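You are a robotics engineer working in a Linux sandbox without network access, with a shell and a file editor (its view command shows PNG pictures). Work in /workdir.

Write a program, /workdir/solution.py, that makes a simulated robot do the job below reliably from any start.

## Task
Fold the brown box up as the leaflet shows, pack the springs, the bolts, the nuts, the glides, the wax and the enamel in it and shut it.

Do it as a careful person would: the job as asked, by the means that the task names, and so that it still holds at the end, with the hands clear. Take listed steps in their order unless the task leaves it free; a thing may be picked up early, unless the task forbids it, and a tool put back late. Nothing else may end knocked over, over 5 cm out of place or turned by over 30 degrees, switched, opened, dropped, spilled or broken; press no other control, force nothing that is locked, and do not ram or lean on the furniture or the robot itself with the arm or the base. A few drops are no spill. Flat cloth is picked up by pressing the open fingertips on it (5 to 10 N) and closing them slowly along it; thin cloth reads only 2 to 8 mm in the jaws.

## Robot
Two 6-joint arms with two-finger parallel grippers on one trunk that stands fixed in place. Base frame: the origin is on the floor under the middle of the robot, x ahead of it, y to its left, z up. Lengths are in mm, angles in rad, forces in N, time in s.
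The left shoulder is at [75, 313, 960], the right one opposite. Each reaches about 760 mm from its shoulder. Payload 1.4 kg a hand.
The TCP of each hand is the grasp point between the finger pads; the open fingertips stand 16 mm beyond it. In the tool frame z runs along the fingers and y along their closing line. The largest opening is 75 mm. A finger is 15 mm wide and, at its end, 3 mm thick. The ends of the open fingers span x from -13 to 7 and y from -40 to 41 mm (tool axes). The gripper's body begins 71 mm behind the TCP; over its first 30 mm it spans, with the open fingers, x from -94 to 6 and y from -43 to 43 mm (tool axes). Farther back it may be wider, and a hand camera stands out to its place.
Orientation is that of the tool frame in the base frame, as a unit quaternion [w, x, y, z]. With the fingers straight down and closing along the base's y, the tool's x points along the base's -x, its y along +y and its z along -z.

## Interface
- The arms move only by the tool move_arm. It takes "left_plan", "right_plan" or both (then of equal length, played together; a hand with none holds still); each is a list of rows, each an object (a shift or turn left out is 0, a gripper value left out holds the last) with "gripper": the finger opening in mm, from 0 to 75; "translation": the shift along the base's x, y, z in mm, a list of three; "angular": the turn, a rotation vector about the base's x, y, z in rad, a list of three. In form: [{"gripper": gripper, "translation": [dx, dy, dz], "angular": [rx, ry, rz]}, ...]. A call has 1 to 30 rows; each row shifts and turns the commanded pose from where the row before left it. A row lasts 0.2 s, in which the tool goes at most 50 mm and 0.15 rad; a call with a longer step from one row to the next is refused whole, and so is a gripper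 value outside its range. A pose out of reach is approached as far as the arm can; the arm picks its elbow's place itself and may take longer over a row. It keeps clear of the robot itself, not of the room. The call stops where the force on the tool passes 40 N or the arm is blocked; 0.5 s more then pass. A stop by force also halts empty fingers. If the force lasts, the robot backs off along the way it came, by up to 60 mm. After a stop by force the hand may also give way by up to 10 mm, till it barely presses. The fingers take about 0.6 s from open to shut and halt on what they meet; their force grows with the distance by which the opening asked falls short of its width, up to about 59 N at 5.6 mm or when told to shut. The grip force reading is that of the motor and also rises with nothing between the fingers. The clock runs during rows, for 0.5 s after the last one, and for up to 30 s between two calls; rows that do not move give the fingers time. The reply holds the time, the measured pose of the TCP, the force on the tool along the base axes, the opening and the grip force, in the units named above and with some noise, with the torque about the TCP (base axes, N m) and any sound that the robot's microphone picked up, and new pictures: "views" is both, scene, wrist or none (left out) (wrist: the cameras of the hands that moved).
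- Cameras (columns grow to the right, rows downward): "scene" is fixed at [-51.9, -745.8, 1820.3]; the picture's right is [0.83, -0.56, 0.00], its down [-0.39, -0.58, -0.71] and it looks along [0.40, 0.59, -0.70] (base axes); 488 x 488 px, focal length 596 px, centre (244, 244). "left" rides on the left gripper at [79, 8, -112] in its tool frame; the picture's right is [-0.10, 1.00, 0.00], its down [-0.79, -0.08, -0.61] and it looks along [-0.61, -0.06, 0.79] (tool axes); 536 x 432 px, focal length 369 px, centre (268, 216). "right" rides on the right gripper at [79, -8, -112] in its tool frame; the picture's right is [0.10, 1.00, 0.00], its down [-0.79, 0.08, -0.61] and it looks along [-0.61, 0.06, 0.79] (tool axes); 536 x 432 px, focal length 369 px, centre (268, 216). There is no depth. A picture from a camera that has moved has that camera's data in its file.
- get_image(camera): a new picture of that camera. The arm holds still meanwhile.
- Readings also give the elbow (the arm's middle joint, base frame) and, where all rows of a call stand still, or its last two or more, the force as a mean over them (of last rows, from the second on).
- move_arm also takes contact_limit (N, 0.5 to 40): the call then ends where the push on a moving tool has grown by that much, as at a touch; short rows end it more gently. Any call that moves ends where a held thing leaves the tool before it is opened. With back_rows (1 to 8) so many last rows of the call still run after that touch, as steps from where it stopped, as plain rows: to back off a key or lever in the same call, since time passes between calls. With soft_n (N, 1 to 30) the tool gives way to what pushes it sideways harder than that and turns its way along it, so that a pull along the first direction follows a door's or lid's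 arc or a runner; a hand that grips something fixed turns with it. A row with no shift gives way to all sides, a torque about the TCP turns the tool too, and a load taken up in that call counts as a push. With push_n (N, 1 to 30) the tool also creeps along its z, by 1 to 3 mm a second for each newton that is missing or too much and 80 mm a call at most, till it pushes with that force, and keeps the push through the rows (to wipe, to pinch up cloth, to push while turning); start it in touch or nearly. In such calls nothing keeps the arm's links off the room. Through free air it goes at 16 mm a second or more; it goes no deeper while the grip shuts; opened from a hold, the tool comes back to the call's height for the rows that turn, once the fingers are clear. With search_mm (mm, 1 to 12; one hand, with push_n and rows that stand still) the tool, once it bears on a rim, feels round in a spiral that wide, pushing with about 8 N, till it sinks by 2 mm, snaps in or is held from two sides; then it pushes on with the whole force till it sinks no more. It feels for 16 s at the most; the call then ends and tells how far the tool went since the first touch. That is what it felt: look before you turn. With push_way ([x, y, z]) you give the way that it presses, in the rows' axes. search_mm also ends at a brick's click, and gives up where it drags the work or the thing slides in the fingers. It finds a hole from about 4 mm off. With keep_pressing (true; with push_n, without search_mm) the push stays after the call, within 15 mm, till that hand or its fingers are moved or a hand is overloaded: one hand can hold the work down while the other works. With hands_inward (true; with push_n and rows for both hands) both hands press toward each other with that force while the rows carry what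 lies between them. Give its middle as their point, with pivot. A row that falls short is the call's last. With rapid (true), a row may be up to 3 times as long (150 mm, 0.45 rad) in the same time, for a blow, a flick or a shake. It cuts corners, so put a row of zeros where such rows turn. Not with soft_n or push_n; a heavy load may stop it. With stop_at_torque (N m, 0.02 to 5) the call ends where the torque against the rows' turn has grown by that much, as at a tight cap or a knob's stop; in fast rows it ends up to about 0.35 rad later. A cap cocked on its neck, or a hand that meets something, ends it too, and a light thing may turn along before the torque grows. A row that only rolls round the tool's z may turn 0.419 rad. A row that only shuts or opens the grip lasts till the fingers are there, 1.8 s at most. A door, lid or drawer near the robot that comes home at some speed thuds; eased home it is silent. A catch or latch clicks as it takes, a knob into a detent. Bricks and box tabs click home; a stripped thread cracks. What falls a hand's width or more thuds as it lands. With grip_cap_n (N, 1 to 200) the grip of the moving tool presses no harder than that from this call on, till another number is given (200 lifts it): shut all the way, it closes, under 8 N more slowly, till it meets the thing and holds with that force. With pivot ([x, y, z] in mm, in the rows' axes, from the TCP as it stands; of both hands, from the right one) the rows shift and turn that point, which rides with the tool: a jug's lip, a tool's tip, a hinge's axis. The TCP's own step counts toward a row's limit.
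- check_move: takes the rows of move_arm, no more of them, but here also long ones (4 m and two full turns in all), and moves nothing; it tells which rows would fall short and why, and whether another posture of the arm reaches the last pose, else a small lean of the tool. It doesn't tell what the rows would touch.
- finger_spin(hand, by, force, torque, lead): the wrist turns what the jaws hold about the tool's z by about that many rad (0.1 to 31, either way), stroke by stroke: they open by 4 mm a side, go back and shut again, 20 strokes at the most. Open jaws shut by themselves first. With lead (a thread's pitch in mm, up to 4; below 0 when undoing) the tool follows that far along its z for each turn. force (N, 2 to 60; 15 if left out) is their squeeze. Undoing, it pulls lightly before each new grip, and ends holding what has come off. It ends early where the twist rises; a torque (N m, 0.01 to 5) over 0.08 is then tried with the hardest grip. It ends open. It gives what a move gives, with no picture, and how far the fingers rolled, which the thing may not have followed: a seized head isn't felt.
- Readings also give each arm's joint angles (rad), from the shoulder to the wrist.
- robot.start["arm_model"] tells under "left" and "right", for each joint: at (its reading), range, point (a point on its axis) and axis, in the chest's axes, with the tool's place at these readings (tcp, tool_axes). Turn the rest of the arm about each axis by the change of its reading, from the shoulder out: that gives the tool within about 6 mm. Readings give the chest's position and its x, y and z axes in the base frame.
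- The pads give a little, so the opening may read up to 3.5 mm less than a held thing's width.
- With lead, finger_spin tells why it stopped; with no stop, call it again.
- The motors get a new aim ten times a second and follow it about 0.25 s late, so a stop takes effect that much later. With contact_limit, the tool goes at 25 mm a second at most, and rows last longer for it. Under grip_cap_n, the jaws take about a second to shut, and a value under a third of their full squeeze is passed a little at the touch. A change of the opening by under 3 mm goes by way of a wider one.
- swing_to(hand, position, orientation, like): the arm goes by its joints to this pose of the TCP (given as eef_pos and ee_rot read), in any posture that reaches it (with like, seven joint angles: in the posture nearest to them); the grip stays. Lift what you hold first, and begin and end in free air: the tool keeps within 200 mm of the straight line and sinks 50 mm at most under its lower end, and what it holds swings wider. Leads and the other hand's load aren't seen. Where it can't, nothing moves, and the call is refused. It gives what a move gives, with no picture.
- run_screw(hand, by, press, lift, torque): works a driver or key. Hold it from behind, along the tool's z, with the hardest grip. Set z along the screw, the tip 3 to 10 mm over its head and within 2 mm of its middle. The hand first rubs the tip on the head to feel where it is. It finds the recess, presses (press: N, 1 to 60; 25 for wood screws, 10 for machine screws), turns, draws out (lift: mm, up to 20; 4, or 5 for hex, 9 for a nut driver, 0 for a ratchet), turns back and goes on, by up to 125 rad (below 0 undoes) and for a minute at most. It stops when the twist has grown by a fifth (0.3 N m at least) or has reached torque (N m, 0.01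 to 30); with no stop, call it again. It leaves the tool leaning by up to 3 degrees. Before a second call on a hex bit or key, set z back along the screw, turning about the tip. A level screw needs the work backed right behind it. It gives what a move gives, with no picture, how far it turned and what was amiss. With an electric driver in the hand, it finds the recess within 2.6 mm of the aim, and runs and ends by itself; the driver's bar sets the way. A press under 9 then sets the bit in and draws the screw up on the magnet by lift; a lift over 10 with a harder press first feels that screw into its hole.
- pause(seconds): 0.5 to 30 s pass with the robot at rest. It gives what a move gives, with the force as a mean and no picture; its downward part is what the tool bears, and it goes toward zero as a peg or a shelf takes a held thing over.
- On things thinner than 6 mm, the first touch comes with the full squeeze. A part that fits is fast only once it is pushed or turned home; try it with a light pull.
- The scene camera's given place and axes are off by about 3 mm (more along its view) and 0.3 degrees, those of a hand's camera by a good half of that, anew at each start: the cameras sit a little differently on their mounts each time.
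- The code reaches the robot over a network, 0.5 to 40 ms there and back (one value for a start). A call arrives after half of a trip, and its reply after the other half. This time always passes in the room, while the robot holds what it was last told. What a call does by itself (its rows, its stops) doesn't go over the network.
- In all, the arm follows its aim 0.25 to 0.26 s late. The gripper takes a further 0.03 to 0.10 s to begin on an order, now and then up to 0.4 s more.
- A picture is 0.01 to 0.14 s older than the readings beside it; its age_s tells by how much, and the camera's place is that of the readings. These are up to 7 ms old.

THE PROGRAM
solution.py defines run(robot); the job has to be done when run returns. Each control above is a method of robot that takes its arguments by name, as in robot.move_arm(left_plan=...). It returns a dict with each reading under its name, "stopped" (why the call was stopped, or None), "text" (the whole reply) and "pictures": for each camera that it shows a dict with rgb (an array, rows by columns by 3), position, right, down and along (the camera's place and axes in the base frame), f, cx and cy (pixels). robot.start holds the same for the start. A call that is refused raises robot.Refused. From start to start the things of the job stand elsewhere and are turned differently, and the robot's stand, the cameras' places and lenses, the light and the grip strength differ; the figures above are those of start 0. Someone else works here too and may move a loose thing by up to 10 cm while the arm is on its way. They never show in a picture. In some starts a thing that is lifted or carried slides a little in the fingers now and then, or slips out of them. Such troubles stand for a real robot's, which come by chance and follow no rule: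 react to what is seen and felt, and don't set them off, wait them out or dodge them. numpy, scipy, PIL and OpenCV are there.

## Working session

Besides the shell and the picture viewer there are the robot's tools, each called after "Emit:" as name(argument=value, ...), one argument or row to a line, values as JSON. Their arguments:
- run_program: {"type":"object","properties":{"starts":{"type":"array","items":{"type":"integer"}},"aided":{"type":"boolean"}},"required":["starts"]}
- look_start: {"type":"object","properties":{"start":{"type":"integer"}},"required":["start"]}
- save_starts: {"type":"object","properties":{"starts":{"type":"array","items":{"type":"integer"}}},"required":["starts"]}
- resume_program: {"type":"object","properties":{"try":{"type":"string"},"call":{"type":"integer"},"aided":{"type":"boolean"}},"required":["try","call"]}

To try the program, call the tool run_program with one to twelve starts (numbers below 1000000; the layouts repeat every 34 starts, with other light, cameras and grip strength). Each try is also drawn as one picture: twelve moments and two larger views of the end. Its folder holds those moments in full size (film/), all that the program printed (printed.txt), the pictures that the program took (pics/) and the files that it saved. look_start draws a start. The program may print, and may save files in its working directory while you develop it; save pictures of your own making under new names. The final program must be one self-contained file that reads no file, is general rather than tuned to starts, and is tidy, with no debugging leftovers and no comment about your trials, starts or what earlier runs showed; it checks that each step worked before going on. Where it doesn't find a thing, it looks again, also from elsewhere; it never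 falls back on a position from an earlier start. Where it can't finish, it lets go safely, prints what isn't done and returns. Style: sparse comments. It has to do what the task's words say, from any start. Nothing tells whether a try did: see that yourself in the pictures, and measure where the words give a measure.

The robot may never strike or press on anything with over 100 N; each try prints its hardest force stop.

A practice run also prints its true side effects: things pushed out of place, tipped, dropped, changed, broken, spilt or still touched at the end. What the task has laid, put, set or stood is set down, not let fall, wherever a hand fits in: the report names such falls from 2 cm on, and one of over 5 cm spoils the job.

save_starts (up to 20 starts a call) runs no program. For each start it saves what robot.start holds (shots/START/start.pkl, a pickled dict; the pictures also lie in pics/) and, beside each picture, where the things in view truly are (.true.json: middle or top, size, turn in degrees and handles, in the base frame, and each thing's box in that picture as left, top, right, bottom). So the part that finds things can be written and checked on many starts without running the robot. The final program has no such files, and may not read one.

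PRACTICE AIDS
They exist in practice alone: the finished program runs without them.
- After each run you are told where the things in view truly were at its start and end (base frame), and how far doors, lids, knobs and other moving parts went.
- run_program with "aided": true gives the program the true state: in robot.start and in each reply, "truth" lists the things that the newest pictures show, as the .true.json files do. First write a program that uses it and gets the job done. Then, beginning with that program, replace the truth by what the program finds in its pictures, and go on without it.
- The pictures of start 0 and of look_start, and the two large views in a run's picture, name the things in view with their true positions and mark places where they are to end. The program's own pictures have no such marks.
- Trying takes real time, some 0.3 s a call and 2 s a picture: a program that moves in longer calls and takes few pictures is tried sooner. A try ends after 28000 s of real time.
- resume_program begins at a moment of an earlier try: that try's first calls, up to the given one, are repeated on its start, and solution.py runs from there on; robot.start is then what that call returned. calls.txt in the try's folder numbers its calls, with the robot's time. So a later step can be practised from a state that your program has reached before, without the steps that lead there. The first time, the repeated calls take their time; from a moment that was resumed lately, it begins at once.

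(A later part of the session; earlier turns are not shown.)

```bash
cd /workdir/dev; sed -n 420,620p fold.py
```

```text
            self.lean_on(s, [way(deg) for deg in np.linspace(self.angle['back'], top, 13)[1:]], held, step=12, rot=.06, rest=2)
            rig.wait(8)
            rig.show(f'up {rig.last[s + "_grip_width"]}', s), rig.show('up', 'left')  #D
            self.lean_on(s, [way(deg) for deg in np.linspace(top, top * .6, 5)[1:]], held, step=15, rot=.08, rest=1)
            w, self.angle['back'] = way(top * .6, 40), .62 * top - 8
        rig.go({s: w}, rest=3)
        rig.go({s: w.by(UP * 70)}, step=20)
        self.unhold('left', held)
        self.travel('left', self.on_front_wall()[0], rest=2)
        self.look('left', {'back': (0, 56)})

    def lid_angle(self):
        """How far the lid's end has come round; 180 is shut."""
        _, y, z = crease(self.angle, 'flap')[0]
        return (np.degrees(np.arctan2(z - 54.6, -96.6 - y)) + 90) % 360 - 90

    def shut_lid(self, name):
        """Pushes the lid up and over with one finger while the other comes to back the box."""
        rig, s = self.rig, 'right'
        held, R0, cloud = self.on_front_wall()

        def options():
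            for place, facing, lean in product((0, -20, 20), (1, -1), (0, -12, 12, -24, 24)):
                def way(deg, f=1, x=held.p[0] + place, R0=ry(np.radians(lean)) @ aim(-UP, (facing, 0, 0))):
                    reach, grip = np.interp(deg, (45, 110), (165, 60)), 8 * round(np.interp(deg, (50, 110), (0, 9)))
                    R = rx(np.radians(np.interp(deg, (15, 50, 158, 180), (48, 37, 37, 22)))) @ R0
                    placed = self.shape(back=min(deg, 90), lid=max(deg - 90, 0))
                    return touching(placed, 'lid', (x, -149.7 - reach), R, f * 200 / (reach + 53 * (deg < 90)), grip=grip)
                yield abs(lean) / 6 + abs(place) / 10, s, [(way(deg), {}) for deg in (8, 60, 90, 120, 160, 180)], way
        way = self.best_beside(options(), cloud)
        self.park(s)
        now = rig.here('left', held.at)
        if np.linalg.norm(now.p - held.p) > 8 or np.linalg.norm(now.R - held.R) > .2:
            self.hold('left', held)
        first = way(8, 0)
        self.travel(s, first.by(-Y * 70), height=80, grip_cap_n=60)
        rig.go({s: [first.by(-Y * 70), first]}, step=20, rest=2)
        for a, b in ((8, 50), (50, 110), (110, 140), (140, 154)):
            if not rig.go({s: [way(deg) for deg in np.linspace(a, b, 10)[1:]]}, step=15, rest=2):
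                raise Trouble('the lid does not come over')
            rig.show(f'{b}', s)  #D
        self.tuck(way, held, R0)

    def tuck(self, way, held, R0):
        """The left hand pushes the flap in behind the front wall as the right lowers the lid, then presses the lid home."""
        rig, ahead = self.rig, 0

        def finger(deg, f, out=0):
            hinge = crease({**self.angle, 'back': 90, 'lid': deg - 90}, 'flap')[0]
            return Way((held.p[0], hinge[1] + 1.5 + out, hinge[2] - 26), rx(np.radians(-10)) @ R0, 0, (0, -f, 0), (lowest_corner(R0), -np.sign(R0[1, 1]) * 3, 16))

        def both(deg, f, out=0, **kw):
            w = way(deg - ahead)
            if not rig.go({'left': finger(deg, f, out), 'right': w.but(force=w.force + (0, f, 0))}, **kw):
                raise Trouble('a hand was stopped')
            rig.show(f'{deg}', 'right'), rig.show(f'{deg}', 'left')  #D

        def gauge(deg):
            self.angle.update(back=90, lid=deg - 90)
            if self.look('left', {'lid': (deg - 102, deg - 78), 'flap': (50, 116)}, loaded=True).share < .5:
                raise Trouble('the lid has not come over')
            return .7 * np.clip(self.lid_angle() - deg, -4, 4)
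        rig.go({'left': [held.slack(), held.slack().by((0, 25, 8)), finger(159, 0, 45)]}, step=8, rest=1)
        both(159, 0, 45, step=3, rest=3)
        ahead += gauge(159)
        both(160, 1, 18, step=5, rest=1)
        both(160, 7, step=4, rest=4)
        both(165, 7, step=2, rest=3)
        ahead += max(gauge(165), -2)
        both(168.5, 7, step=2, rest=3)
        both(169.5, 0, 25, step=6, rest=2)
        peek(self, 'left', 'lid')  #D
        w = way(179 - ahead, 2)
        rig.go({'right': [way(175 - ahead, 2), w]}, step=2, rest=3)
        rig.show('shut', 'right')  #D
        peek(self, 'left', 'lid')  #D
        press = Way((held.p[0], 70, 55.5), R0, 0, (0, 0, -4))
        rig.go({'left': [finger(169.5, 0, 25).by(UP * 25), press.slack().by(UP * 25), press]}, step=5, rest=3)
        rig.show('press', 'left')  #D
        rig.wait(20)
        rig.go({'right': [w.slack(), w.slack().by((0, -15, 15)), w.slack().by((0, -60, 80))]}, step=8)
        self.park('right')
        rig.go({'left': press.slack().by(UP * 20)}, step=8)
        self.angle.update(back=89, lid=91, flap=88)
        self.look_at('left', vec(0, 60, 55), 0, 15, (-35, 0, 150))
        rig.wait(5)
        self.look('left', {}, {'lid': (50, 98)})
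        if self.contents_show():
            self.angle.update(back=55, lid=50, flap=75)
            self.look('left', *ranges('lid')[:-1])

    def contents_show(self):
        rig = self.rig
        views = Shot(rig, 'left').view(rig.cal['left']), self.scene_view()
        places = [place for view in views for name in HUES for place, *_ in outlines(view, name, self.board, BOARD_TOP + 20)]
        return any(abs((place - rig.o) @ rig.F).max() < 85 for place in places)

    def stand_up(self, *names):
        """Raises flaps, then bends them till they stay upright."""
        for more in (0, 0, 3, 6):
            for name in names:
                if self.angle[name] <= 8:
                    self.attempt(self.raise_edge, name, BENDS[name][0])
            for name in names:
                depths, final, least = BENDS[name]
                if 8 < self.angle[name] < least and (more or min(self.angle[other] for other in names) > 8):
                    self.attempt(self.fold_over, name, depths, final + more + 3 * (self.angle[name] > 60))
        for name in names:
            if self.angle[name] < BENDS[name][2] - 10:
                raise Trouble(f'the {name} does not stay up')

    def in_the_way(self, item, shift):
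        """Whether the box, slid by shift, would push an item."""
        foot = item.skin() * (1, 1, 0) + UP * 1.5
        on_lid = within(PARTS['lid'][3], item.c[None])[0]
        return not on_lid and min(panel_gap(foot - shift * k, self.shape()) for k in (.25, .5, .75, 1)) < 4

    def slide_box(self, shift):
        rig, planner = self.rig, self.planner()
        spots = vec(-60, -85, 3), vec(-20, -60, 3), vec(0, -20, 3)
        offers = [(min(room, planner.room(s, w.by(shift), {})[0]) - lean, s, w) for s in SIGN for room, lean, w, _ in planner.holds(s, spots, [self.shape()], 8)]
        _, s, w = max(offers, key=lambda offer: offer[0])
        self.hold(s, w)
        start, pull = rig.here(s, w.at, True).p, vec(0, 0, 0)
        for k in np.linspace(0, 1, int(np.linalg.norm(shift) / 9) + 3)[1:]:
            rig.go({s: w.by(shift * k).but(force=w.force + pull)}, step=3, rest=2)
            pull += (start + shift * k - rig.here(s, w.at, True).p) * (.2, .2, 0)
            pull *= min(1, 8 / max(np.linalg.norm(pull), .1))
            rig.show(f'drag {pull}', s)  #D
        now = vec(*rig.here(s, w.at, True).p[:2], 3)
        self.unhold(s, w.but(p=now))
        rig.o = rig.o + rig.F @ ((now - start) * (1, 1, 0))

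    def draw_near(self, slack):
        """Slides the box on the board to where the arms reach all of it, if it lies farther off than the slack. What is in its way is set aside first."""
        rig, (x, y, z) = self.rig, self.board[0]
        for _ in range(2):
            shift = (vec(np.clip(432, x - 60, x), y, z) - rig.o) @ rig.F
            if np.linalg.norm(shift) < slack:
                return
            print('  plan slide', shift)  #D
            for name, item in self.loose.items():
                if item and self.in_the_way(item.into(rig.o, rig.F), shift):
                    self.carry(name, LAY_BY['left' if item.c[1] > 0 else 'right'], lambda item, _: not self.in_the_way(item, shift))
            self.slide_box(shift)
            self.seek_box()
            for name, item in self.loose.items():
                if item and panel_gap(item.into(rig.o, rig.F).skin(), self.shape()) < 6:
                    self.locate(name)

    def fold_sides(self):
        """The side with the least room for the hands goes first."""
        self.draw_near(34)
        self.stand_up(*(('near', 'far') if self.rig.o[0] < 425 else ('far', 'near')))

    def fold_ears(self):
        for more in (0, 3, 6, 6):
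            for name in EARS:
                if self.angle[name] < 77:
                    self.draw_near(38)
                    self.attempt(self.fold_ear, name, 142 + more)
            for side in ('far', 'near'):
                if self.angle[side] < 70:
                    self.stand_up(side)
        for name in EARS:
            if self.angle[name] < 60:
                raise Trouble(f'the {name} does not stay in')
        for side in ('far', 'near') * 2:
            if self.angle[side] < 85:
                self.attempt(self.seat_side, side)

    def fold_front(self):
        for _ in range(6):
            if self.angle['front'] <= 7:
                self.attempt(self.raise_edge, 'front', (140, 115), 36, 6)
            if self.angle['front'] > 7:
                self.attempt(self.roll_front, 'front')
            if self.locked():
                self.angle.update({'front': 90, 'top': 88, 'inner': 92, 'near': 89, 'far': 89, 'near front ear': 90, 'far front ear': 90})
                self.latched = {'front', 'top', 'inner', 'near', 'far', 'near front ear', 'far front ear'}
                return
        raise Trouble('the front wall does not lock')

    def fill(self):
        self.draw_near(20)
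        self.pack_all()

    def fold_lid_flaps(self):
        self.stand_up('far wing', 'near wing', 'flap')

    def close(self):
        for _ in range(5):
            if self.lid_angle() < 0:
                self.attempt(self.lift_lid, 'back')
            if self.lid_angle() >= 0:
                self.attempt(self.shut_lid, 'lid')
            if self.lid_angle() > 176:
                return
        raise Trouble('the lid does not stay shut')
```

```bash
cd /workdir/dev; cat rig3.py box.py
```

```text
FLEX = vec(0, 0.03, 0.11, 0.33, 0.53, 0)
PLAY = vec(0, 0.11, 0.15, 0.14, 0.12, 0)
MASSES = vec(1.2, 1.0, 0.45, 0.4, 0.7) * 9.81e-3
STIFF = vec(200, 330, 300, 12, 12, 9)
STICK = np.radians([.13, .25, .2, .5, .42, .55])
TIP = vec(0, 0, 16)
UP = vec(0, 0, 1)
OTHER = {'left': 'right', 'right': 'left'}


class Trouble(Exception):
    pass


def true_pose(side, q, x, load=0):
    """Where the tool truly is, given joint readings, the arm's calibration x and outside torques."""
    pts, axes, p, R = chain(side, q)
    cs = np.array([(pts[1] + pts[2]) / 2, (pts[2] + pts[3]) / 2, (pts[3] + pts[4]) / 2, pts[4] + R[:, 2] * 20, pts[4] + R @ vec(5, 0, 70)])
    t = np.zeros(6)
    for j in range(1, 6):
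        d = MASSES[j - 1:] @ (cs[j - 1:] - pts[j])
        t[j] = d[0] * axes[j][1] - d[1] * axes[j][0]
    t = t - load
    p, R = fk(side, q + np.radians(x[:6] + FLEX * t + PLAY * np.tanh(t / .05)))
    B = turn(np.radians(x[9:12]))
    o = vec(60, 300 * SIGN[side], 920)
    return B @ (p - o) + o + x[6:9], B @ R


def unit(v):
    return np.asarray(v, float) / np.linalg.norm(v)


def aim(z, x):
    z = unit(z)
    x = unit(vec(*x) - z * (z @ x))
    return np.array([x, np.cross(z, x), z]).T


def swivel(axis, deg):
    return turn(np.asarray(axis) * np.radians(deg))


def level(deg):
    return vec(np.cos(np.radians(deg)), np.sin(np.radians(deg)), 0)


class Way:
    """A hand's goal: the tool point `at` lies at p, with axes R, and pushes with `force`."""

    def __init__(self, p, R, grip=None, force=(0, 0, 0), at=TIP):
        self.p, self.R, self.grip, self.force, self.at = vec(*p), R, grip, vec(*force), vec(*at)

    def but(self, **kw):
        return Way(**{**self.__dict__, **kw})

    def by(self, d):
        return self.but(p=self.p + d)

    def slack(self):
        return self.but(force=(0, 0, 0))

    def tcp(self):
        return self.p - self.R @ self.at


class Rig:
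    """Both arms, moved in a working frame with origin o and axes F."""

    def __init__(self, robot):
        self.robot = robot
        self.last = robot.start
        self.cal = {s: np.zeros(18) for s in SIGN}
        self.o, self.F = vec(0, 0, 0), np.eye(3)
        self.cmd = {s: self.read(s) for s in SIGN}
        self.aim = {s: self.q(s) for s in SIGN}
        self.drag = {s: np.zeros(6) for s in SIGN}
        self.goal = {}
        self.sounds, self.slipped = [], False
        self.wall = max(leftmost(self.balls('left')) + 20, 510)

    def read(self, s):
        return vec(*self.last[s + '_eef_pos']), quat(self.last[s + '_ee_rot'])

    def q(self, s):
        return np.delete(self.last[s + '_joint angles'], 2)

    def balls(self, s):
        return arm_balls(s, self.q(s), self.last[s + '_grip_width'])

    def strain(self, s):
        return STIFF * (ik(s, *self.cmd[s])[0] - ik(s, *self.read(s))[0] - self.drag[s])

    def here(self, s, at=TIP, loaded=False):
        q = self.q(s)
        p, R = true_pose(s, q, self.cal[s], self.strain(s) if loaded else 0)
        p = p + self.read(s)[0] - fk(s, q)[0]
        return Way(self.F.T @ (p + R @ at - self.o), self.F.T @ R, at=at)

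    def push(self, s, at=TIP):
        """The force that the tool exerts, from how far the joints trail their aims."""
        pts, axes, p, R = chain(s, self.q(s))
        doubt = STIFF * np.maximum(STICK, .004)
        J = np.cross(axes, p + R @ at - pts) / 1000
        return self.F.T @ np.linalg.lstsq(J / doubt[:, None], self.strain(s) / doubt, rcond=None)[0]

    def joints(self, s, w, rounds=3):
        """Joint readings at which the hand is truly at w, the torques for its push, and the margin of reach."""
        R = self.F @ w.R
        p = self.F @ w.tcp() + self.o
        pr, Rr = p, R
        for _ in range(rounds):
            q = ik(s, pr, Rr)[0]
            pts, axes, p0, R0 = chain(s, q)
            tau = (np.cross(p0 + R0 @ w.at - pts, self.F @ w.force) * axes).sum(1) / 1000
            pt, Rt = true_pose(s, q, self.cal[s], tau)
            pr, Rr = p - (pt - p0), R0 @ Rt.T @ R
        q, m = ik(s, pr, Rr)
        return q, tau, m

    def command(self, s, w):
        q, tau, m = self.joints(s, w)
        if m < 0:
            print('  REACH', s, w.p, np.degrees(q), round(m, 2))
        if w is not self.goal.get(s):
            self.drag[s] = np.clip(self.drag[s] + 4 * (q - self.aim[s]), -STICK, STICK)
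        self.aim[s], self.goal[s] = q, w
        return fk(s, q + tau / STIFF + self.drag[s])

    def guard(self, stations):
        """Refuses a move on which the arms would come too near each other."""
        now = {s: self.q(s) for s in SIGN}
        least = min(10, ball_gap(*[arm_balls(s, now[s]) for s in SIGN]) - 3)
        for station in stations:
            then = {**now, **{s: self.joints(s, w, 1)[0] for s, w in station.items()}}
            for k in (.33, .67, 1):
                if ball_gap(*[arm_balls(s, now[s] + k * (then[s] - now[s])) for s in SIGN]) < least:
                    raise Trouble('the arms would meet')
            now = then

    def go(self, goals, step=35, rot=.12, rest=0, views='none', **kw):
        """Moves the hands through their lists of ways; False if the move ended early."""
        goals, self.slipped = {s: g if isinstance(g, list) else [g] for s, g in goals.items()}, False
        plans, passed = {s: [] for s in goals}, {s: [self.cmd[s]] for s in goals}
        count = max(len(g) for g in goals.values())
        self.guard([{s: g[min(k, len(g) - 1)] for s, g in goals.items()} for k in range(count)])
        for k in range(count):
            legs = {}
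            for s, g in goals.items():
                w = g[min(k, len(g) - 1)]
                p, R = self.command(s, w)
                legs[s] = p - self.cmd[s][0], log(R @ self.cmd[s][1].T), w.grip
                self.cmd[s] = p, R
            n = int(max(1, *[np.ceil(max(np.linalg.norm(d) / step, np.linalg.norm(a) / rot)) for d, a, _ in legs.values()]))
            for s, (d, a, grip) in legs.items():
                row = {'translation': (d / n).tolist(), 'angular': (a / n).tolist()}
                plans[s] += [row if grip is None else {**row, 'gripper': float(grip)}] * n
                p, R = passed[s][-1]
                passed[s] += [(p + d * (j + 1) / n, turn(a * (j + 1) / n) @ R) for j in range(n)]
        n = len(plans[s]) + rest
        for i in range(0, n, 30):
            rows = {s + '_plan': (p + [{}] * rest)[i:i + 30] for s, p in plans.items()}
            self.note(self.robot.move_arm(**rows, views=views if i + 30 >= n else 'none', **kw))
            short = [k for k in self.last if 'out of reach' in k]
            if self.last['stopped'] or short:
                print('  STOP', (self.last['stopped'] or '')[:70], [(k, self.last[k]) for k in short])
                if 'blocked' in (self.last['stopped'] or '') and leftmost(self.balls('left')) > self.wall - 45:
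                    self.wall = leftmost(self.balls('left')) - 5
                self.slipped = 'held thing' in (self.last['stopped'] or '')
                done = i + int(re.search(r'row (\d+)', self.last['stopped'])[1]) if self.slipped else 0
                for s in SIGN:
                    self.pin(s, passed[s][min(done, len(passed[s]) - 1)] if self.slipped and s in goals else self.read(s))
                return False
        return True

    def note(self, reply):
        self.last = reply
        self.sounds += re.findall('[a-z]+', str(reply.get('heard', '')))

    def pin(self, s, pose):
        """A stop leaves the commanded pose unknown; a swing to a stated pose close by settles it."""
        for p, R in (pose, self.read(s), (self.read(s)[0] + 3 * UP, self.read(s)[1])):
            try:
                self.note(self.robot.swing_to(hand=s, position=p.tolist(), orientation=np.roll(Rot.from_matrix(R).as_quat(), 1).tolist(), like=self.last[s + '_joint angles']))
            except self.robot.Refused as e:
                print('  refused', s, e)
                continue
            if not self.last['stopped']:
                self.cmd[s] = p, R
                return
        self.cmd[s] = self.read(s)

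    def reach(self, s, ways, tol=1., **kw):
        """Goes to a pose in free air and works off what joint friction leaves."""
        ok = self.go({s: ways}, rest=3, **kw)
        w = self.goal[s]
        for _ in range(3):
            if not ok or abs(w.p - self.here(s, w.at).p).max() < tol:
                break
            e = self.aim[s] - ik(s, *self.read(s))[0]
            fresh = np.where(e * self.drag[s] > 0, self.drag[s] + e, np.sign(e) * STICK * .8)
            self.drag[s] = np.where(abs(e) > vec(1, 1, 1.5, 2.5, 2.5, 5) * 1e-3, fresh, self.drag[s])
            ok = self.go({s: w}, rest=2)
        return ok

    def snap(self, hands, views):
        self.note(self.robot.move_arm(**{s + '_plan': [{}] for s in hands}, views=views))

    def wait(self, seconds):
        self.note(self.robot.pause(seconds=seconds))

    def show(self, label, s):
        g = self.goal[s]
        h = self.here(s, g.at, True)
        print(f'{self.robot.n} {label} {s[0]} at', h.p, 'err', h.p - g.p, np.degrees(log(h.R @ g.R.T)), 'push', self.push(s, g.at))


def both_halves(half):
    return half + [(-x, y) for x, y in half[::-1]]


def blank():
    """name: parent, hinge point, outward direction and outline, as the blank lies flat."""
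    parts = {'base': (None, (0, 0), (0, 1), both_halves([(101.6, -96.6), (101.6, 96.3)])),
             'front': ('base', (0, 96.3), (0, 1), both_halves([(101, 96.3), (101, 149.5)])),
             'top': ('front', (0, 149.5), (0, 1), both_halves([(98.5, 149.5), (98, 156.3)])),
             'inner': ('top', (0, 156.3), (0, 1), both_halves([(97.8, 156.3), (96.8, 206.3)])),
             'back': ('base', (0, -96.6), (0, -1), both_halves([(101, -149.7), (101, -96.6)])),
             'lid': ('back', (0, -149.7), (0, -1), both_halves([(97, -332.5), (97, -149.7)])),
             'flap': ('lid', (0, -332.5), (0, -1), both_halves([(81, -378), (92, -332.5)]))}
    for side, m in (('near', -1), ('far', 1)):
        def mirrored(points, n=1):
            return [(m * x, n * y) for x, y in points][::m * n]
        parts[side] = ('base', (m * 101.6, 0), (m, 0), mirrored([(101.6, -93.3), (154.7, -93.3), (154.7, 93.3), (101.6, 93.3)]))
        for end, n in (('front', 1), ('back', -1)):
            parts[f'{side} {end} ear'] = (side, (m * 128, n * 93.3), (0, n), mirrored([(104, 93.3), (152.8, 93.3), (152.8, 132), (142.3, 153.1), (104, 153.1)], n))
        parts[side + ' wing'] = ('lid', (m * 97, -255), (m, 0), mirrored([(97, -325.8), (142.3, -310), (142.4, -204), (122.8, -176.5), (108, -163), (97, -156)]))
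    return {k: (p, vec(*h, 1.5), vec(*u, 0), np.array(o, float)) for k, (p, h, u, o) in parts.items()}


PARTS = blank()


def frames(angles):
    """Each panel's rotation and shift from the flat blank, for crease angles in degrees."""
    out = {}
    for name, (parent, hinge, u, _) in PARTS.items():
        if parent is None:
            out[name] = np.eye(3), np.zeros(3)
        else:
            R, t = out[parent]
            Q = swivel(np.cross(u, UP), angles[name])
            out[name] = R @ Q, R @ (hinge - Q @ hinge) + t
    return out


def crease(angles, name):
    """A crease's middle, its flap's direction when unfolded, and the direction that the flap first moves in."""
    parent, hinge, u, _ = PARTS[name]
    R, t = frames(angles)[parent]
    return R @ hinge + t, R @ u, R @ UP


def span(name):
    _, hinge, u, outline = PARTS[name]
    return ((outline - hinge[:2]) @ u[:2]).max()


def grid(xs, ys, zs):
    return np.stack(np.meshgrid(xs, ys, zs), -1).reshape(-1, 3)


FINGER_RIBS = ((16, -6, 3), (6, -16, 5), (-6, -28, 7.5), (-18, -40, 10), (-30, -52, 14), (-45, -82, 20), (-60, -92, 25))
FINGER = np.array([(x, y, z) for z, back, thick in FINGER_RIBS for x in np.linspace(back, 6, 2 + int(-back / 22)) for y in (0, thick)])
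PALM = np.r_[grid(np.linspace(-94, 6, 6), np.linspace(-45, 45, 5), (-71, -101)),
             [(-44 + 36 * np.cos(a), 36 * np.sin(a), z) for a in np.arange(8) * np.pi / 4 for z in (-122, -144)],
             grid((25, 48), (0,), (-110,)), grid((67, 99), (-22, 0, 22), (-102, -134))]
HAND_BALLS = np.array([(-6, 0, 0, 18), (-22, 0, -38, 30), (-62, 0, -55, 32), (-44, 0, -125, 42), (35, 0, -110, 14), (60, 0, -114, 14), (83, 0, -118, 24)]
                      + [(x, y, -85, 33) for x in (-20, -68) for y in (-20, 20)])


def hand_cloud(grip):
    f = FINGER + (0, (grip or 0) / 2, 0)
    f[:, 1] = np.minimum(f[:, 1], 52)
    return np.r_[f, f * (1, -1, 1), PALM]


def arm_balls(side, q, grip=0):
    """Balls (x, y, z, radius) that cover an arm."""
    (_, shoulder, elbow, wrist, roll, _), axes, p, R = chain(side, q)
    across, motor = axes[1], axes[4] * SIGN[side]
    along = turn(across * FORE_BEND) @ unit(wrist - elbow)
    balls = [(*shoulder + (elbow - shoulder) * k, 34) for k in (.4, .55, .7, .85)]
    balls += [(*p + across * k, 36) for p in (elbow, (elbow + wrist - along * 170) / 2, wrist - along * 170) for k in (-20, 20)]
    balls += [(*wrist - along * k, 34) for k in (35, 70, 105, 140)]
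    balls += [(*wrist, 42), (*(wrist + roll) / 2 + motor * 30, 40)] + [(*roll + motor * k, 37) for k in (0, 35, 70)]
    hand = HAND_BALLS + (0, 0, 0, (grip or 0) / 3) * (HAND_BALLS[:, 2:3] > -60)
    return np.r_[balls, np.c_[hand[:, :3] @ R.T + p, hand[:, 3]]]


def leftmost(balls):
    return (balls[:, 1] + balls[:, 3]).max()


def ball_gap(a, b):
    return (cdist(a[:, :3], b[:, :3]) - a[:, 3:] - b[:, 3]).min()


def panel_gap(points, placed, skip=()):
    gap = 1e3
    for name, (R, t) in placed.items():
        if name not in skip:
            outline = PARTS[name][3]
            P = (points - t) @ R
            d = np.maximum(np.maximum((*outline.min(0), 0) - P, P - (*outline.max(0), 3)), 0)
            gap = min(gap, np.sqrt((d * d).sum(1).min()))
    return gap


def finger_skin():
    z, back, thick = np.array(FINGER_RIBS[::-1], float).T
    return np.array([(x, y, h) for h in np.arange(16, -50, -2.) for x in np.linspace(np.interp(h, z, back), 6, 5) for y in (0, np.interp(h, z, thick))])


SKIN = finger_skin()


def within(outline, P):
    edge = np.roll(outline, -1, 0) - outline
    side = edge[:, 0] * (P[:, 1, None] - outline[:, 1]) - edge[:, 1] * (P[:, 0, None] - outline[:, 0])
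    return (side >= 0).all(1) | (side <= 0).all(1)


def touching(placed, name, spot, R, force, face=1, grip=0):
    """The way in which a hand, a fingertip over a spot of the flat blank, bears on that panel's outer (1) or inner (-1) face."""
    Q, t = placed[name]
    skin, tip = np.r_[SKIN, SKIN * (1, -1, 1)], TIP
    if grip:
        finger = np.sign(R[2, 1])
        skin, tip = (SKIN + (0, grip / 2, 0)) * (1, finger, 1), TIP + (0, finger * grip / 2, 0)
    P = (skin - tip) @ R.T @ Q + (*spot, 0)
    k = np.argmax(np.where(within(PARTS[name][3], P), P[:, 2] * face, -1e3))
    return Way(Q @ (*P[k, :2], 1.5 - 1.5 * face) + t, R, grip, Q[:, 2] * face * force, skin[k])
```

```bash
cd /workdir/dev; cat plan.py bench.py debug.py harness.py; cat s.sh
```

```text
class Planner:
    """Rates hand poses by the room (mm) that they leave to joint limits, the robot's stand, the wall, the leaflet, the box and loose items."""

    def __init__(self, rig, board, items):
        self.rig, self.board, self.items = rig, board, items

    def room(self, s, w, placed, skip=(), clear_of_tip=34):
        rig = self.rig
        q, tau, margin = rig.joints(s, w, 1)
        if margin < 0:
            return margin * 100 - 20, None
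        aimed = q + tau / STIFF
        cloud = arm_balls(s, q, w.grip)
        if w.force.any():
            cloud = np.r_[cloud, arm_balls(s, aimed, w.grip)]
            margin = min(margin, ik(s, *fk(s, aimed))[1])
        stand = (np.hypot(np.maximum(cloud[:, 0] - 162, 0), np.maximum(cloud[:, 2] - 893, 0)) - cloud[:, 3])[cloud[:, 2] > 815].min()
        own = hand_cloud(w.grip)
        hand = own @ w.R.T + w.tcp()
        loose = min([item.gaps(hand).min() for item in self.items if np.linalg.norm(item.c - w.p) < 220], default=99)
        hand = hand[own[:, 2] < 16 - clear_of_tip]
        world = hand @ rig.F.T + rig.o - self.board
        leaflet = (200 + .3 * world[:, 2] - world[:, 0])[abs(world[:, 1]) < 260].min(initial=99)
        room = min(margin * 100, stand - 6, (rig.wall - leftmost(cloud)) / 3, leaflet - 5, loose - 4, hand[:, 2].min() - 3, panel_gap(hand, placed, skip) - 2)
        return room, cloud

    def rate(self, s, path, **kw):
        """Least room along a list of (way, panel frames), and the points that the arm sweeps."""
        least, clouds = 15, []
        for w, placed in path:
            room, cloud = self.room(s, w, placed, **kw)
            least = min(least, room)
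            if cloud is None or least < -5:
                return min(least, -6), None
            clouds.append(cloud)
        return least, np.concatenate(clouds)

    def best(self, options, **kw):
        """options: (cost, side, path, payload); gives the workable ones, best first, with room and swept points."""
        rated = []
        for cost, s, path, payload in sorted(options, key=lambda o: o[0]):
            if len(rated) >= 24 and 15 - cost < sorted(r[0] for r in rated)[-24]:
                break
            room, cloud = self.rate(s, path, **kw)
            if cloud is not None:
                rated.append((room - cost, room, cost, s, cloud, payload))
        return sorted(rated, key=lambda r: -r[0])

    def holds(self, s, spots, shapes, force):
        """Ways of pressing a closed hand on one of the spots, clear of the box in all its shapes."""
        out = []
        for spot in spots:
            away = self.rig.F.T @ (self.rig.F @ spot + self.rig.o - (60, 300 * SIGN[s], 0))
            bearing = np.degrees(np.arctan2(away[1], away[0]))
            for tilt, off in [(0, 0)] + [(t, o) for t in (15, 28, 38, 47) for o in (-70, -35, 0, 35, 70)]:
                for roll in (-90, -45, 0, 45, 90):
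                    R = swivel(np.cross(level(bearing + off), UP), tilt) @ aim(-UP, level(bearing + 180 + roll))
                    if R[2, 0] > .3:
                        continue
                    w = Way(spot, R, 0, (0, 0, -force), (-6 * np.clip(R[2, 0] * 8, -1, 1), 0, 16))
                    room, cloud = self.room(s, w, shapes[0], clear_of_tip=20)
                    if room > 0:
                        hand = hand_cloud(0)
                        hand = hand[hand[:, 2] < -4] @ R.T + w.tcp()
                        room = min(room, 15, *[panel_gap(hand, placed) - 2 for placed in shapes])
                        out.append((room, tilt / 15, w, cloud))
        return out

    def pair(self, options, spots, shapes, force, **kw):
        """The best worker out of the options, with a way for the other hand to hold the blank meanwhile.

        spots(payload) lists (cost, place) for the holding hand."""
        best, known = (-1e9,), {}
        for score, room, cost, s, cloud, payload in self.best(options, **kw)[:24]:
            if score < best[0]:
                break
            for price, spot in spots(payload):
                key = (s, *spot)
                if score - price < best[0]:
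                    continue
                if key not in known:
                    known[key] = self.holds(OTHER[s], [vec(*spot)], shapes, force)
                for space, lean, w, points in known[key]:
                    if min(room, space) - cost - price - lean > best[0]:
                        apart = (ball_gap(cloud, points) - 12) / 1.5
                        least = min(room, space, apart)
                        best = max(best, (least - cost - price - lean - 20 * (least < 0), least, s, payload, w), key=lambda b: b[0])
        if len(best) == 1 or best[1] < -3:
            raise Trouble('no room for the hands')
        return best[1:]


# where each hand's camera looks at the flat blank (x, y), with the hand's roll and tilt
SURVEY = {'left': ((0, 110, 0, 0), (-30, 100, 80, 0), (20, 10, 45, 15), (-40, -20, 0, 30), (30, 130, -45, 10), (-10, 60, -90, 0), (0, 200, -60, 20), (-90, 280, 0, 0), (70, 290, 0, 0)),
          'right': ((0, -270, 0, 0), (-30, -250, -80, 0), (20, -120, -45, 15), (-40, -40, 0, 30), (30, -280, 45, 10), (-10, -170, 90, 0), (0, -370, 60, 20), (-90, -440, 0, 0), (70, -450, 0, 0))}


class Bench:
    """What is known of the box and the items, how the hands get about, and how they look."""

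    def __init__(self, robot):
        self.rig = Rig(robot)
        self.rig.o = vec(0, 0, BOARD_TOP)
        self.board, self.scene = (vec(2000, 0, BOARD_TOP), np.eye(3)), camera_pose(robot.start['pictures']['scene'])
        self.angle, self.latched = dict(FLAT), set()
        self.loose, self.packed, self.tried = {}, {}, []

    def planner(self, without=None):
        items = {**{name: item.into(self.rig.o, self.rig.F) for name, item in self.loose.items() if item}, **self.packed}
        return Planner(self.rig, self.board[0], [item for name, item in items.items() if name != without])

    def shape(self, **changes):
        return frames({**self.angle, **changes})

    def bearing(self, s, spot):
        away = self.rig.F.T @ (self.rig.F @ spot + self.rig.o - (60, 300 * SIGN[s], 0))
        return np.degrees(np.arctan2(away[1], away[0]))

    def rest_way(self, s, back=0):
        rig = self.rig
        Q = rz(np.arcsin(min(.64, (rig.wall - 385) / 390)) if s == 'left' else -.7 - back / 300)
        return Way(rig.F.T @ (vec(60, 300 * SIGN[s], 930 + back) + Q[:, 0] * 275 - rig.o), rig.F.T @ Q @ DOWN)

    def parked(self, s):
        return np.linalg.norm(self.rig.here(s).p - self.rest_way(s).p) < 25

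    def park(self, s):
        if not self.parked(s):
            self.travel(s, self.rest_way(s))

    def aside(self, s, w):
        """The same pose, moved toward the arm's own side of the table."""
        rig = self.rig
        p = rig.F @ w.p + rig.o - (60, 300 * SIGN[s], 0)
        shift = SIGN[s] * np.clip(-SIGN[s] * p[1] - 40, 0, 150)
        yaw = np.arctan2(p[1] + shift, p[0]) - np.arctan2(p[1], p[0])
        return w.but(p=w.p + rig.F[1] * shift, R=rz(yaw) @ w.R)

    def passing(self, s, w):
        """A pose on the way, drawn toward the middle of the arm's reach till it is clear of the stand, the wall and the leaflet."""
        radius = np.hypot(*(self.rig.F @ w.p + self.rig.o)[:2] - (60, 300 * SIGN[s]))
        planner, inward = self.planner(), level(self.bearing(s, w.p)) * np.sign(340 - radius)
        return max((w.by(inward * mm) for mm in (0, 20, 40, 60)), key=lambda v: min(12, planner.room(s, v, {})[0]))

    def above(self, s, w, height):
        """The pose raised to a height, and drawn in a little if the arm would be stretched out there."""
        ways = [w.by(UP * max(0, height - w.p[2]) - level(self.bearing(s, w.p)) * mm) for mm in (0, 5, 10, 15, 20)]
        return next((v for v in ways if self.rig.joints(s, v, 1)[2] > .02), ways[0])

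    def travel(self, s, w, height=100, **kw):
        """Up, across (by the arm's own side if the other arm is in the way) and on to a pose above w."""
        rig = self.rig
        start, end = self.above(s, rig.here(s), height), self.above(s, w.slack().but(p=w.tcp() + w.R @ TIP, at=TIP), height)
        for a, b in ((start, end), (self.aside(s, start), self.aside(s, end))):
            q0, q1 = rig.joints(s, a)[0], rig.joints(s, b)[0]
            n = int(abs(q1 - q0).max() / .25) + 1
            ways = [start, a]
            for k in range(1, n):
                p, R = fk(s, q0 + (q1 - q0) * k / n)
                p = rig.F.T @ (p + R @ TIP - rig.o)
                ways.append(self.passing(s, Way((*p[:2], a.p[2] + (b.p[2] - a.p[2]) * k / n), rig.F.T @ R, w.grip)))
            ways += [b, end]
            gaps = [ball_gap(arm_balls(s, rig.joints(s, v, 1)[0]), rig.balls(OTHER[s])) for v in ways]
            if min(gaps) > min(gaps[0], gaps[-1], 60) - 2:
                break
        return rig.go({s: [v for v, u in zip(ways, ways[1:] + [None]) if v is not u]}, **kw)

    def scene_view(self, screens=()):
        return View(self.rig.last['pictures']['scene'], *self.scene, (1, .05), [self.rig.balls(s) for s in SIGN], screens)

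    def look_at(self, s, spot, roll=0, tilt=0, at=(-18, 0, 139)):
        """Takes a hand's camera to where it sees a spot, as near to the given roll and tilt as it can, for a picture."""
        bearing, placed = self.bearing(s, spot), self.shape()
        options = []
        for lean in (-20, 0, 10, 20, 30, 40):
            for more in (0, -30, 30, -60, 60, -90, 90):
                R = swivel(np.cross(level(bearing), UP), lean) @ aim(-UP, level(bearing + 180 + roll + more))
                w = Way(spot, R, 75, at=at)
                w = Way(w.tcp() + R @ TIP, R, 75)
                w = w.by(UP * max(0, 100 - w.p[2]))
                options.append((abs(lean - tilt) / 8 + abs(more) / 20, s, [(w, placed)], w))
        for *_, w in self.planner().best(options)[:1]:
            self.park(OTHER[s])
            if self.travel(s, w, rest=4, views='wrist'):
                return Shot(self.rig, s)

    def survey(self):
        """Finds the blank, calibrates the cameras and the arms on it, and finds the items."""
        rig = self.rig
        for tries in range(5):
            views = [self.scene_view()]
            found = find_blank(views[0])
            if found:
                rig.wall = found[0][1] + 525
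                if tries:
                    break
            for s in SIGN:
                self.travel(s, self.rest_way(s, 40 * tries).but(grip=75))
            rig.snap(SIGN, 'scene')
        else:
            raise Trouble('the blank is not to be seen')
        self.board = rig.o, rig.F = found
        self.scene = views[0].c, views[0].R
        for s in SIGN:
            for shift in (0, 25, -25):
                shots = [self.look_at(s, vec(x + shift, y - abs(shift) * SIGN[s], 0), roll, tilt) for x, y, roll, tilt in SURVEY[s]]
                shots = [shot for shot in shots if shot]
                x, agree = calibrate(shots, *found)
                if agree >= 6:
                    break
            else:
                raise Trouble(f'the {s} camera does not make out the blank')
            rig.cal[s] = x
            views += [shot.view(x) for shot in shots[-4:]]
            self.park(s)
        self.loose = {name: find_item(name, views, self.board, rig.o) for name in ITEMS}

    def look(self, s, *guesses, loaded=False):
        """Updates the box's place and crease angles from the cameras, trusting that of hand s most.

        Each guess names creases that may have turned far, with their ranges; the one that fits best is taken."""
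        rig = self.rig
        hands = [s] + [OTHER[s]] * (not self.parked(OTHER[s]))
        rig.snap(hands, 'both')
        views = [Shot(rig, hand, loaded or hand != s).view(rig.cal[hand], (.4, .12) if hand == s else (1.5, .4)) for hand in hands] + [self.scene_view()]

        def best(stray):
            found = []
            for loose in guesses or [{}]:
                free = [name for name, deg in self.angle.items() if (abs(deg) > 5 or PARTS[name][0] in loose) and name not in self.latched]
                found.append(Sighting(views, rig.o, rig.F, self.angle, loose, free, stray))
            return max(found, key=lambda seen: seen.points * (1.5 - .5 / max(seen.share, .1)))
        seen = best(7)
        if seen.share < .72:
            wide = best(26)
            seen = wide if wide.points > seen.points * 1.12 else seen
        if seen.points < 40 or seen.share < .36:
            print('  lost', seen.points, seen.share)  #D
            raise Trouble('the box is not to be made out')
        rig.o, rig.F, self.angle = seen.o, seen.F, seen.angle
        report(self, seen, seen.support)  #D
        return seen

    def seek_box(self):
        """Finds the box afresh, with both hands out of the way."""
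        rig = self.rig
        for s in SIGN:
            self.park(s)
        rig.snap(SIGN, 'scene')
        rig.o, rig.F = find_box(self.scene_view(), rig.o, rig.F, self.angle)
        print('  seek', rig.o - self.board[0], np.degrees(log(rig.F)[2]))  #D
        self.look_at('left', vec(-40, 60, 0), 0, 15, (-35, 0, 150))
        self.look('left')


TN = {'near': 'right side', 'far': 'left side', 'front': 'front wall', 'top': 'wall top', 'inner': 'inner wall', 'back': 'back wall', 'lid': 'lid', 'flap': 'lid flap',
      'near wing': 'right lid wing', 'far wing': 'left lid wing', **{f'{a} {e} ear': f'{b} {e} ear' for a, b in (('near', 'right'), ('far', 'left')) for e in ('front', 'back')}}
DEV = {'o': None, 'was': {}}


def true_box(job):
    b = job.rig.robot.truth.get('brown box')
    return b and (vec(*b['centre'][:2], 751), rz(np.radians(b['yaw'] + 180)))


def report(job, seen, loose):
    r = job.rig.robot
    if not r.truth:
        print(r.n, f'look {seen.points:.0f} {seen.share:.2f}', job.rig.o[:2], {k: f'{seen.angle[k]:.0f} s{seen.support[k]:.0f}' for k in loose})
        return
    O, F = true_box(job)
    T = {k: r.truth[n]['now'] for k, n in TN.items() if n in r.truth}
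    moved, err = O - DEV['O'], (job.rig.o - job.board[0]) - (O - DEV['O'])
    print(r.n, f'look {seen.points:.0f} {seen.share:.2f} moved', moved[:2], 'err', err[:2], f'{np.degrees(log(job.rig.F @ job.board[1].T @ DEV["F"] @ F.T)[2]):.1f} tilt {r.truth["brown box"]["tilt"]}',
          {k: f'{seen.angle[k]:.0f}/{T.get(k)} s{seen.support[k]:.0f}' for k in loose},
          'OFF', {k: f'{seen.angle[k]:.0f}/{v}' for k, v in T.items() if k not in loose and abs(seen.angle[k] - v) > 4},
          'NEW', {k: v for k, v in T.items() if k not in loose and abs(v - DEV['was'].get(k, 0)) > 3})
    DEV['was'].update({k: v for k, v in T.items() if k in loose or abs(v - DEV['was'].get(k, 0)) > 3})


def report_item(job, name, item, label=''):
    r = job.rig.robot
    t = r.truth.get(name)
    if item is None or not t or 'O' not in DEV:
        print(r.n, label, name, item and item.c, t and t['centre'])
        return
    own = item.into(*job.board)
    c = DEV['F'].T @ (vec(*t['centre']) - DEV['O'])
    yaw = (np.degrees(np.arctan2(own.R[1, 0], own.R[0, 0]) + log(DEV['F'])[2]) - t['yaw'] + 90) % 180 - 90
    print(r.n, label, name, 'true', c, 'err', own.c - c, f'yaw {yaw * (not is_round(name)):.0f} tilt {item.tilt():.0f}/{t["tilt"]}')


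def begin(job):
    if job.rig.robot.truth:
        DEV['O'], DEV['F'] = true_box(job)


def peek(job, s, name):
    r = job.rig.robot
    if r.truth and name in ('end', 'near', 'far', 'near wing', 'far wing'):
        job.rig.snap([s], 'scene')
        T = {k: r.truth[n]['now'] for k, n in TN.items() if n in r.truth}
        print(r.n, 'peek', name, {k: v for k, v in T.items() if k == name or abs(v - DEV['was'].get(k, 0)) > 2 or name == 'end'})


import pickle as _pk


class _Logged:
    def __init__(self, robot):
        self._r = robot
        self.start = robot.start
        self.Refused = robot.Refused
        self._f = open('log.pkl', 'wb')
        self.n = 0
        self.truth = {}
        if STATE: self.n, self.truth = STATE['n'], STATE['truth']
        self._note('start', {}, robot.start)

    def _note(self, name, kw, out):
        o = dict(out)
        o['pictures'] = {c: {**{k: v for k, v in p.items() if k != 'rgb'}, 'png': cv2.imencode('.png', p['rgb'])[1]}
                         for c, p in out.get('pictures', {}).items()}
        self.last_truth = out.get('truth', []) or []
        for t in self.last_truth:
            self.truth[t['name'].replace('brown box ', '')] = t
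        _pk.dump((self.n, name, kw, o), self._f)
        self._f.flush()
        for k in out:
            if 'sound' in k or 'heard' in k: print('   HEARD', self.n, k, out[k])

    def mark(self, label, **data):
        _pk.dump((self.n, 'mark', dict(label=label, **data), {}), self._f)
        self._f.flush()

    def __getattr__(self, name):
        fn = getattr(self._r, name)

        def call(**kw):
            out = fn(**kw)
            self.n += 1
            self._note(name, kw, out)
            return out
        return call


_run = run


def run(robot):
    import sys, traceback
    np.set_printoptions(precision=1, suppress=True, linewidth=200)
    out, sys.stdout = sys.stdout, open('out.txt', 'w', buffering=1)
    try:
        _run(_Logged(robot))
    except Exception:
        traceback.print_exc(file=sys.stdout)
        print(traceback.format_exc()[-300:], file=out)
    sys.stdout = out
    print(' '.join(l.strip()[:70] for l in open('out.txt') if l.startswith('!!') or l.startswith('Not done'))[-300:])
#!/bin/bash
# s.sh RUN stage [starts]: the looks, peeks and plans of one stage
r=$1; st=$2; shift 2
for d in $( [ $# -gt 0 ] && for k in "$@"; do echo /workdir/runs/${r}_start$k; done || ls -d /workdir/runs/${r}_start* ); do echo "#### $d" | sed 's/.*start/#### /'
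awk -v s="$st" '/^== /{on=($2==s)} on' $d/out.txt | grep -vE ' at \[|fit ' | sed -E "s/'//g; s/ OFF \{\}//; s/ NEW \{\}//; s/ tilt 0 / /; s/\{\} ?//; s/ +/ /g; s/\[ /[/g; s/ front ear/F/g; s/ back ear/B/g; s/ z \[.*//; s/moved \[[^]]*\] //; s/\. / /g" | cut -c1-${W:-170}; done
```

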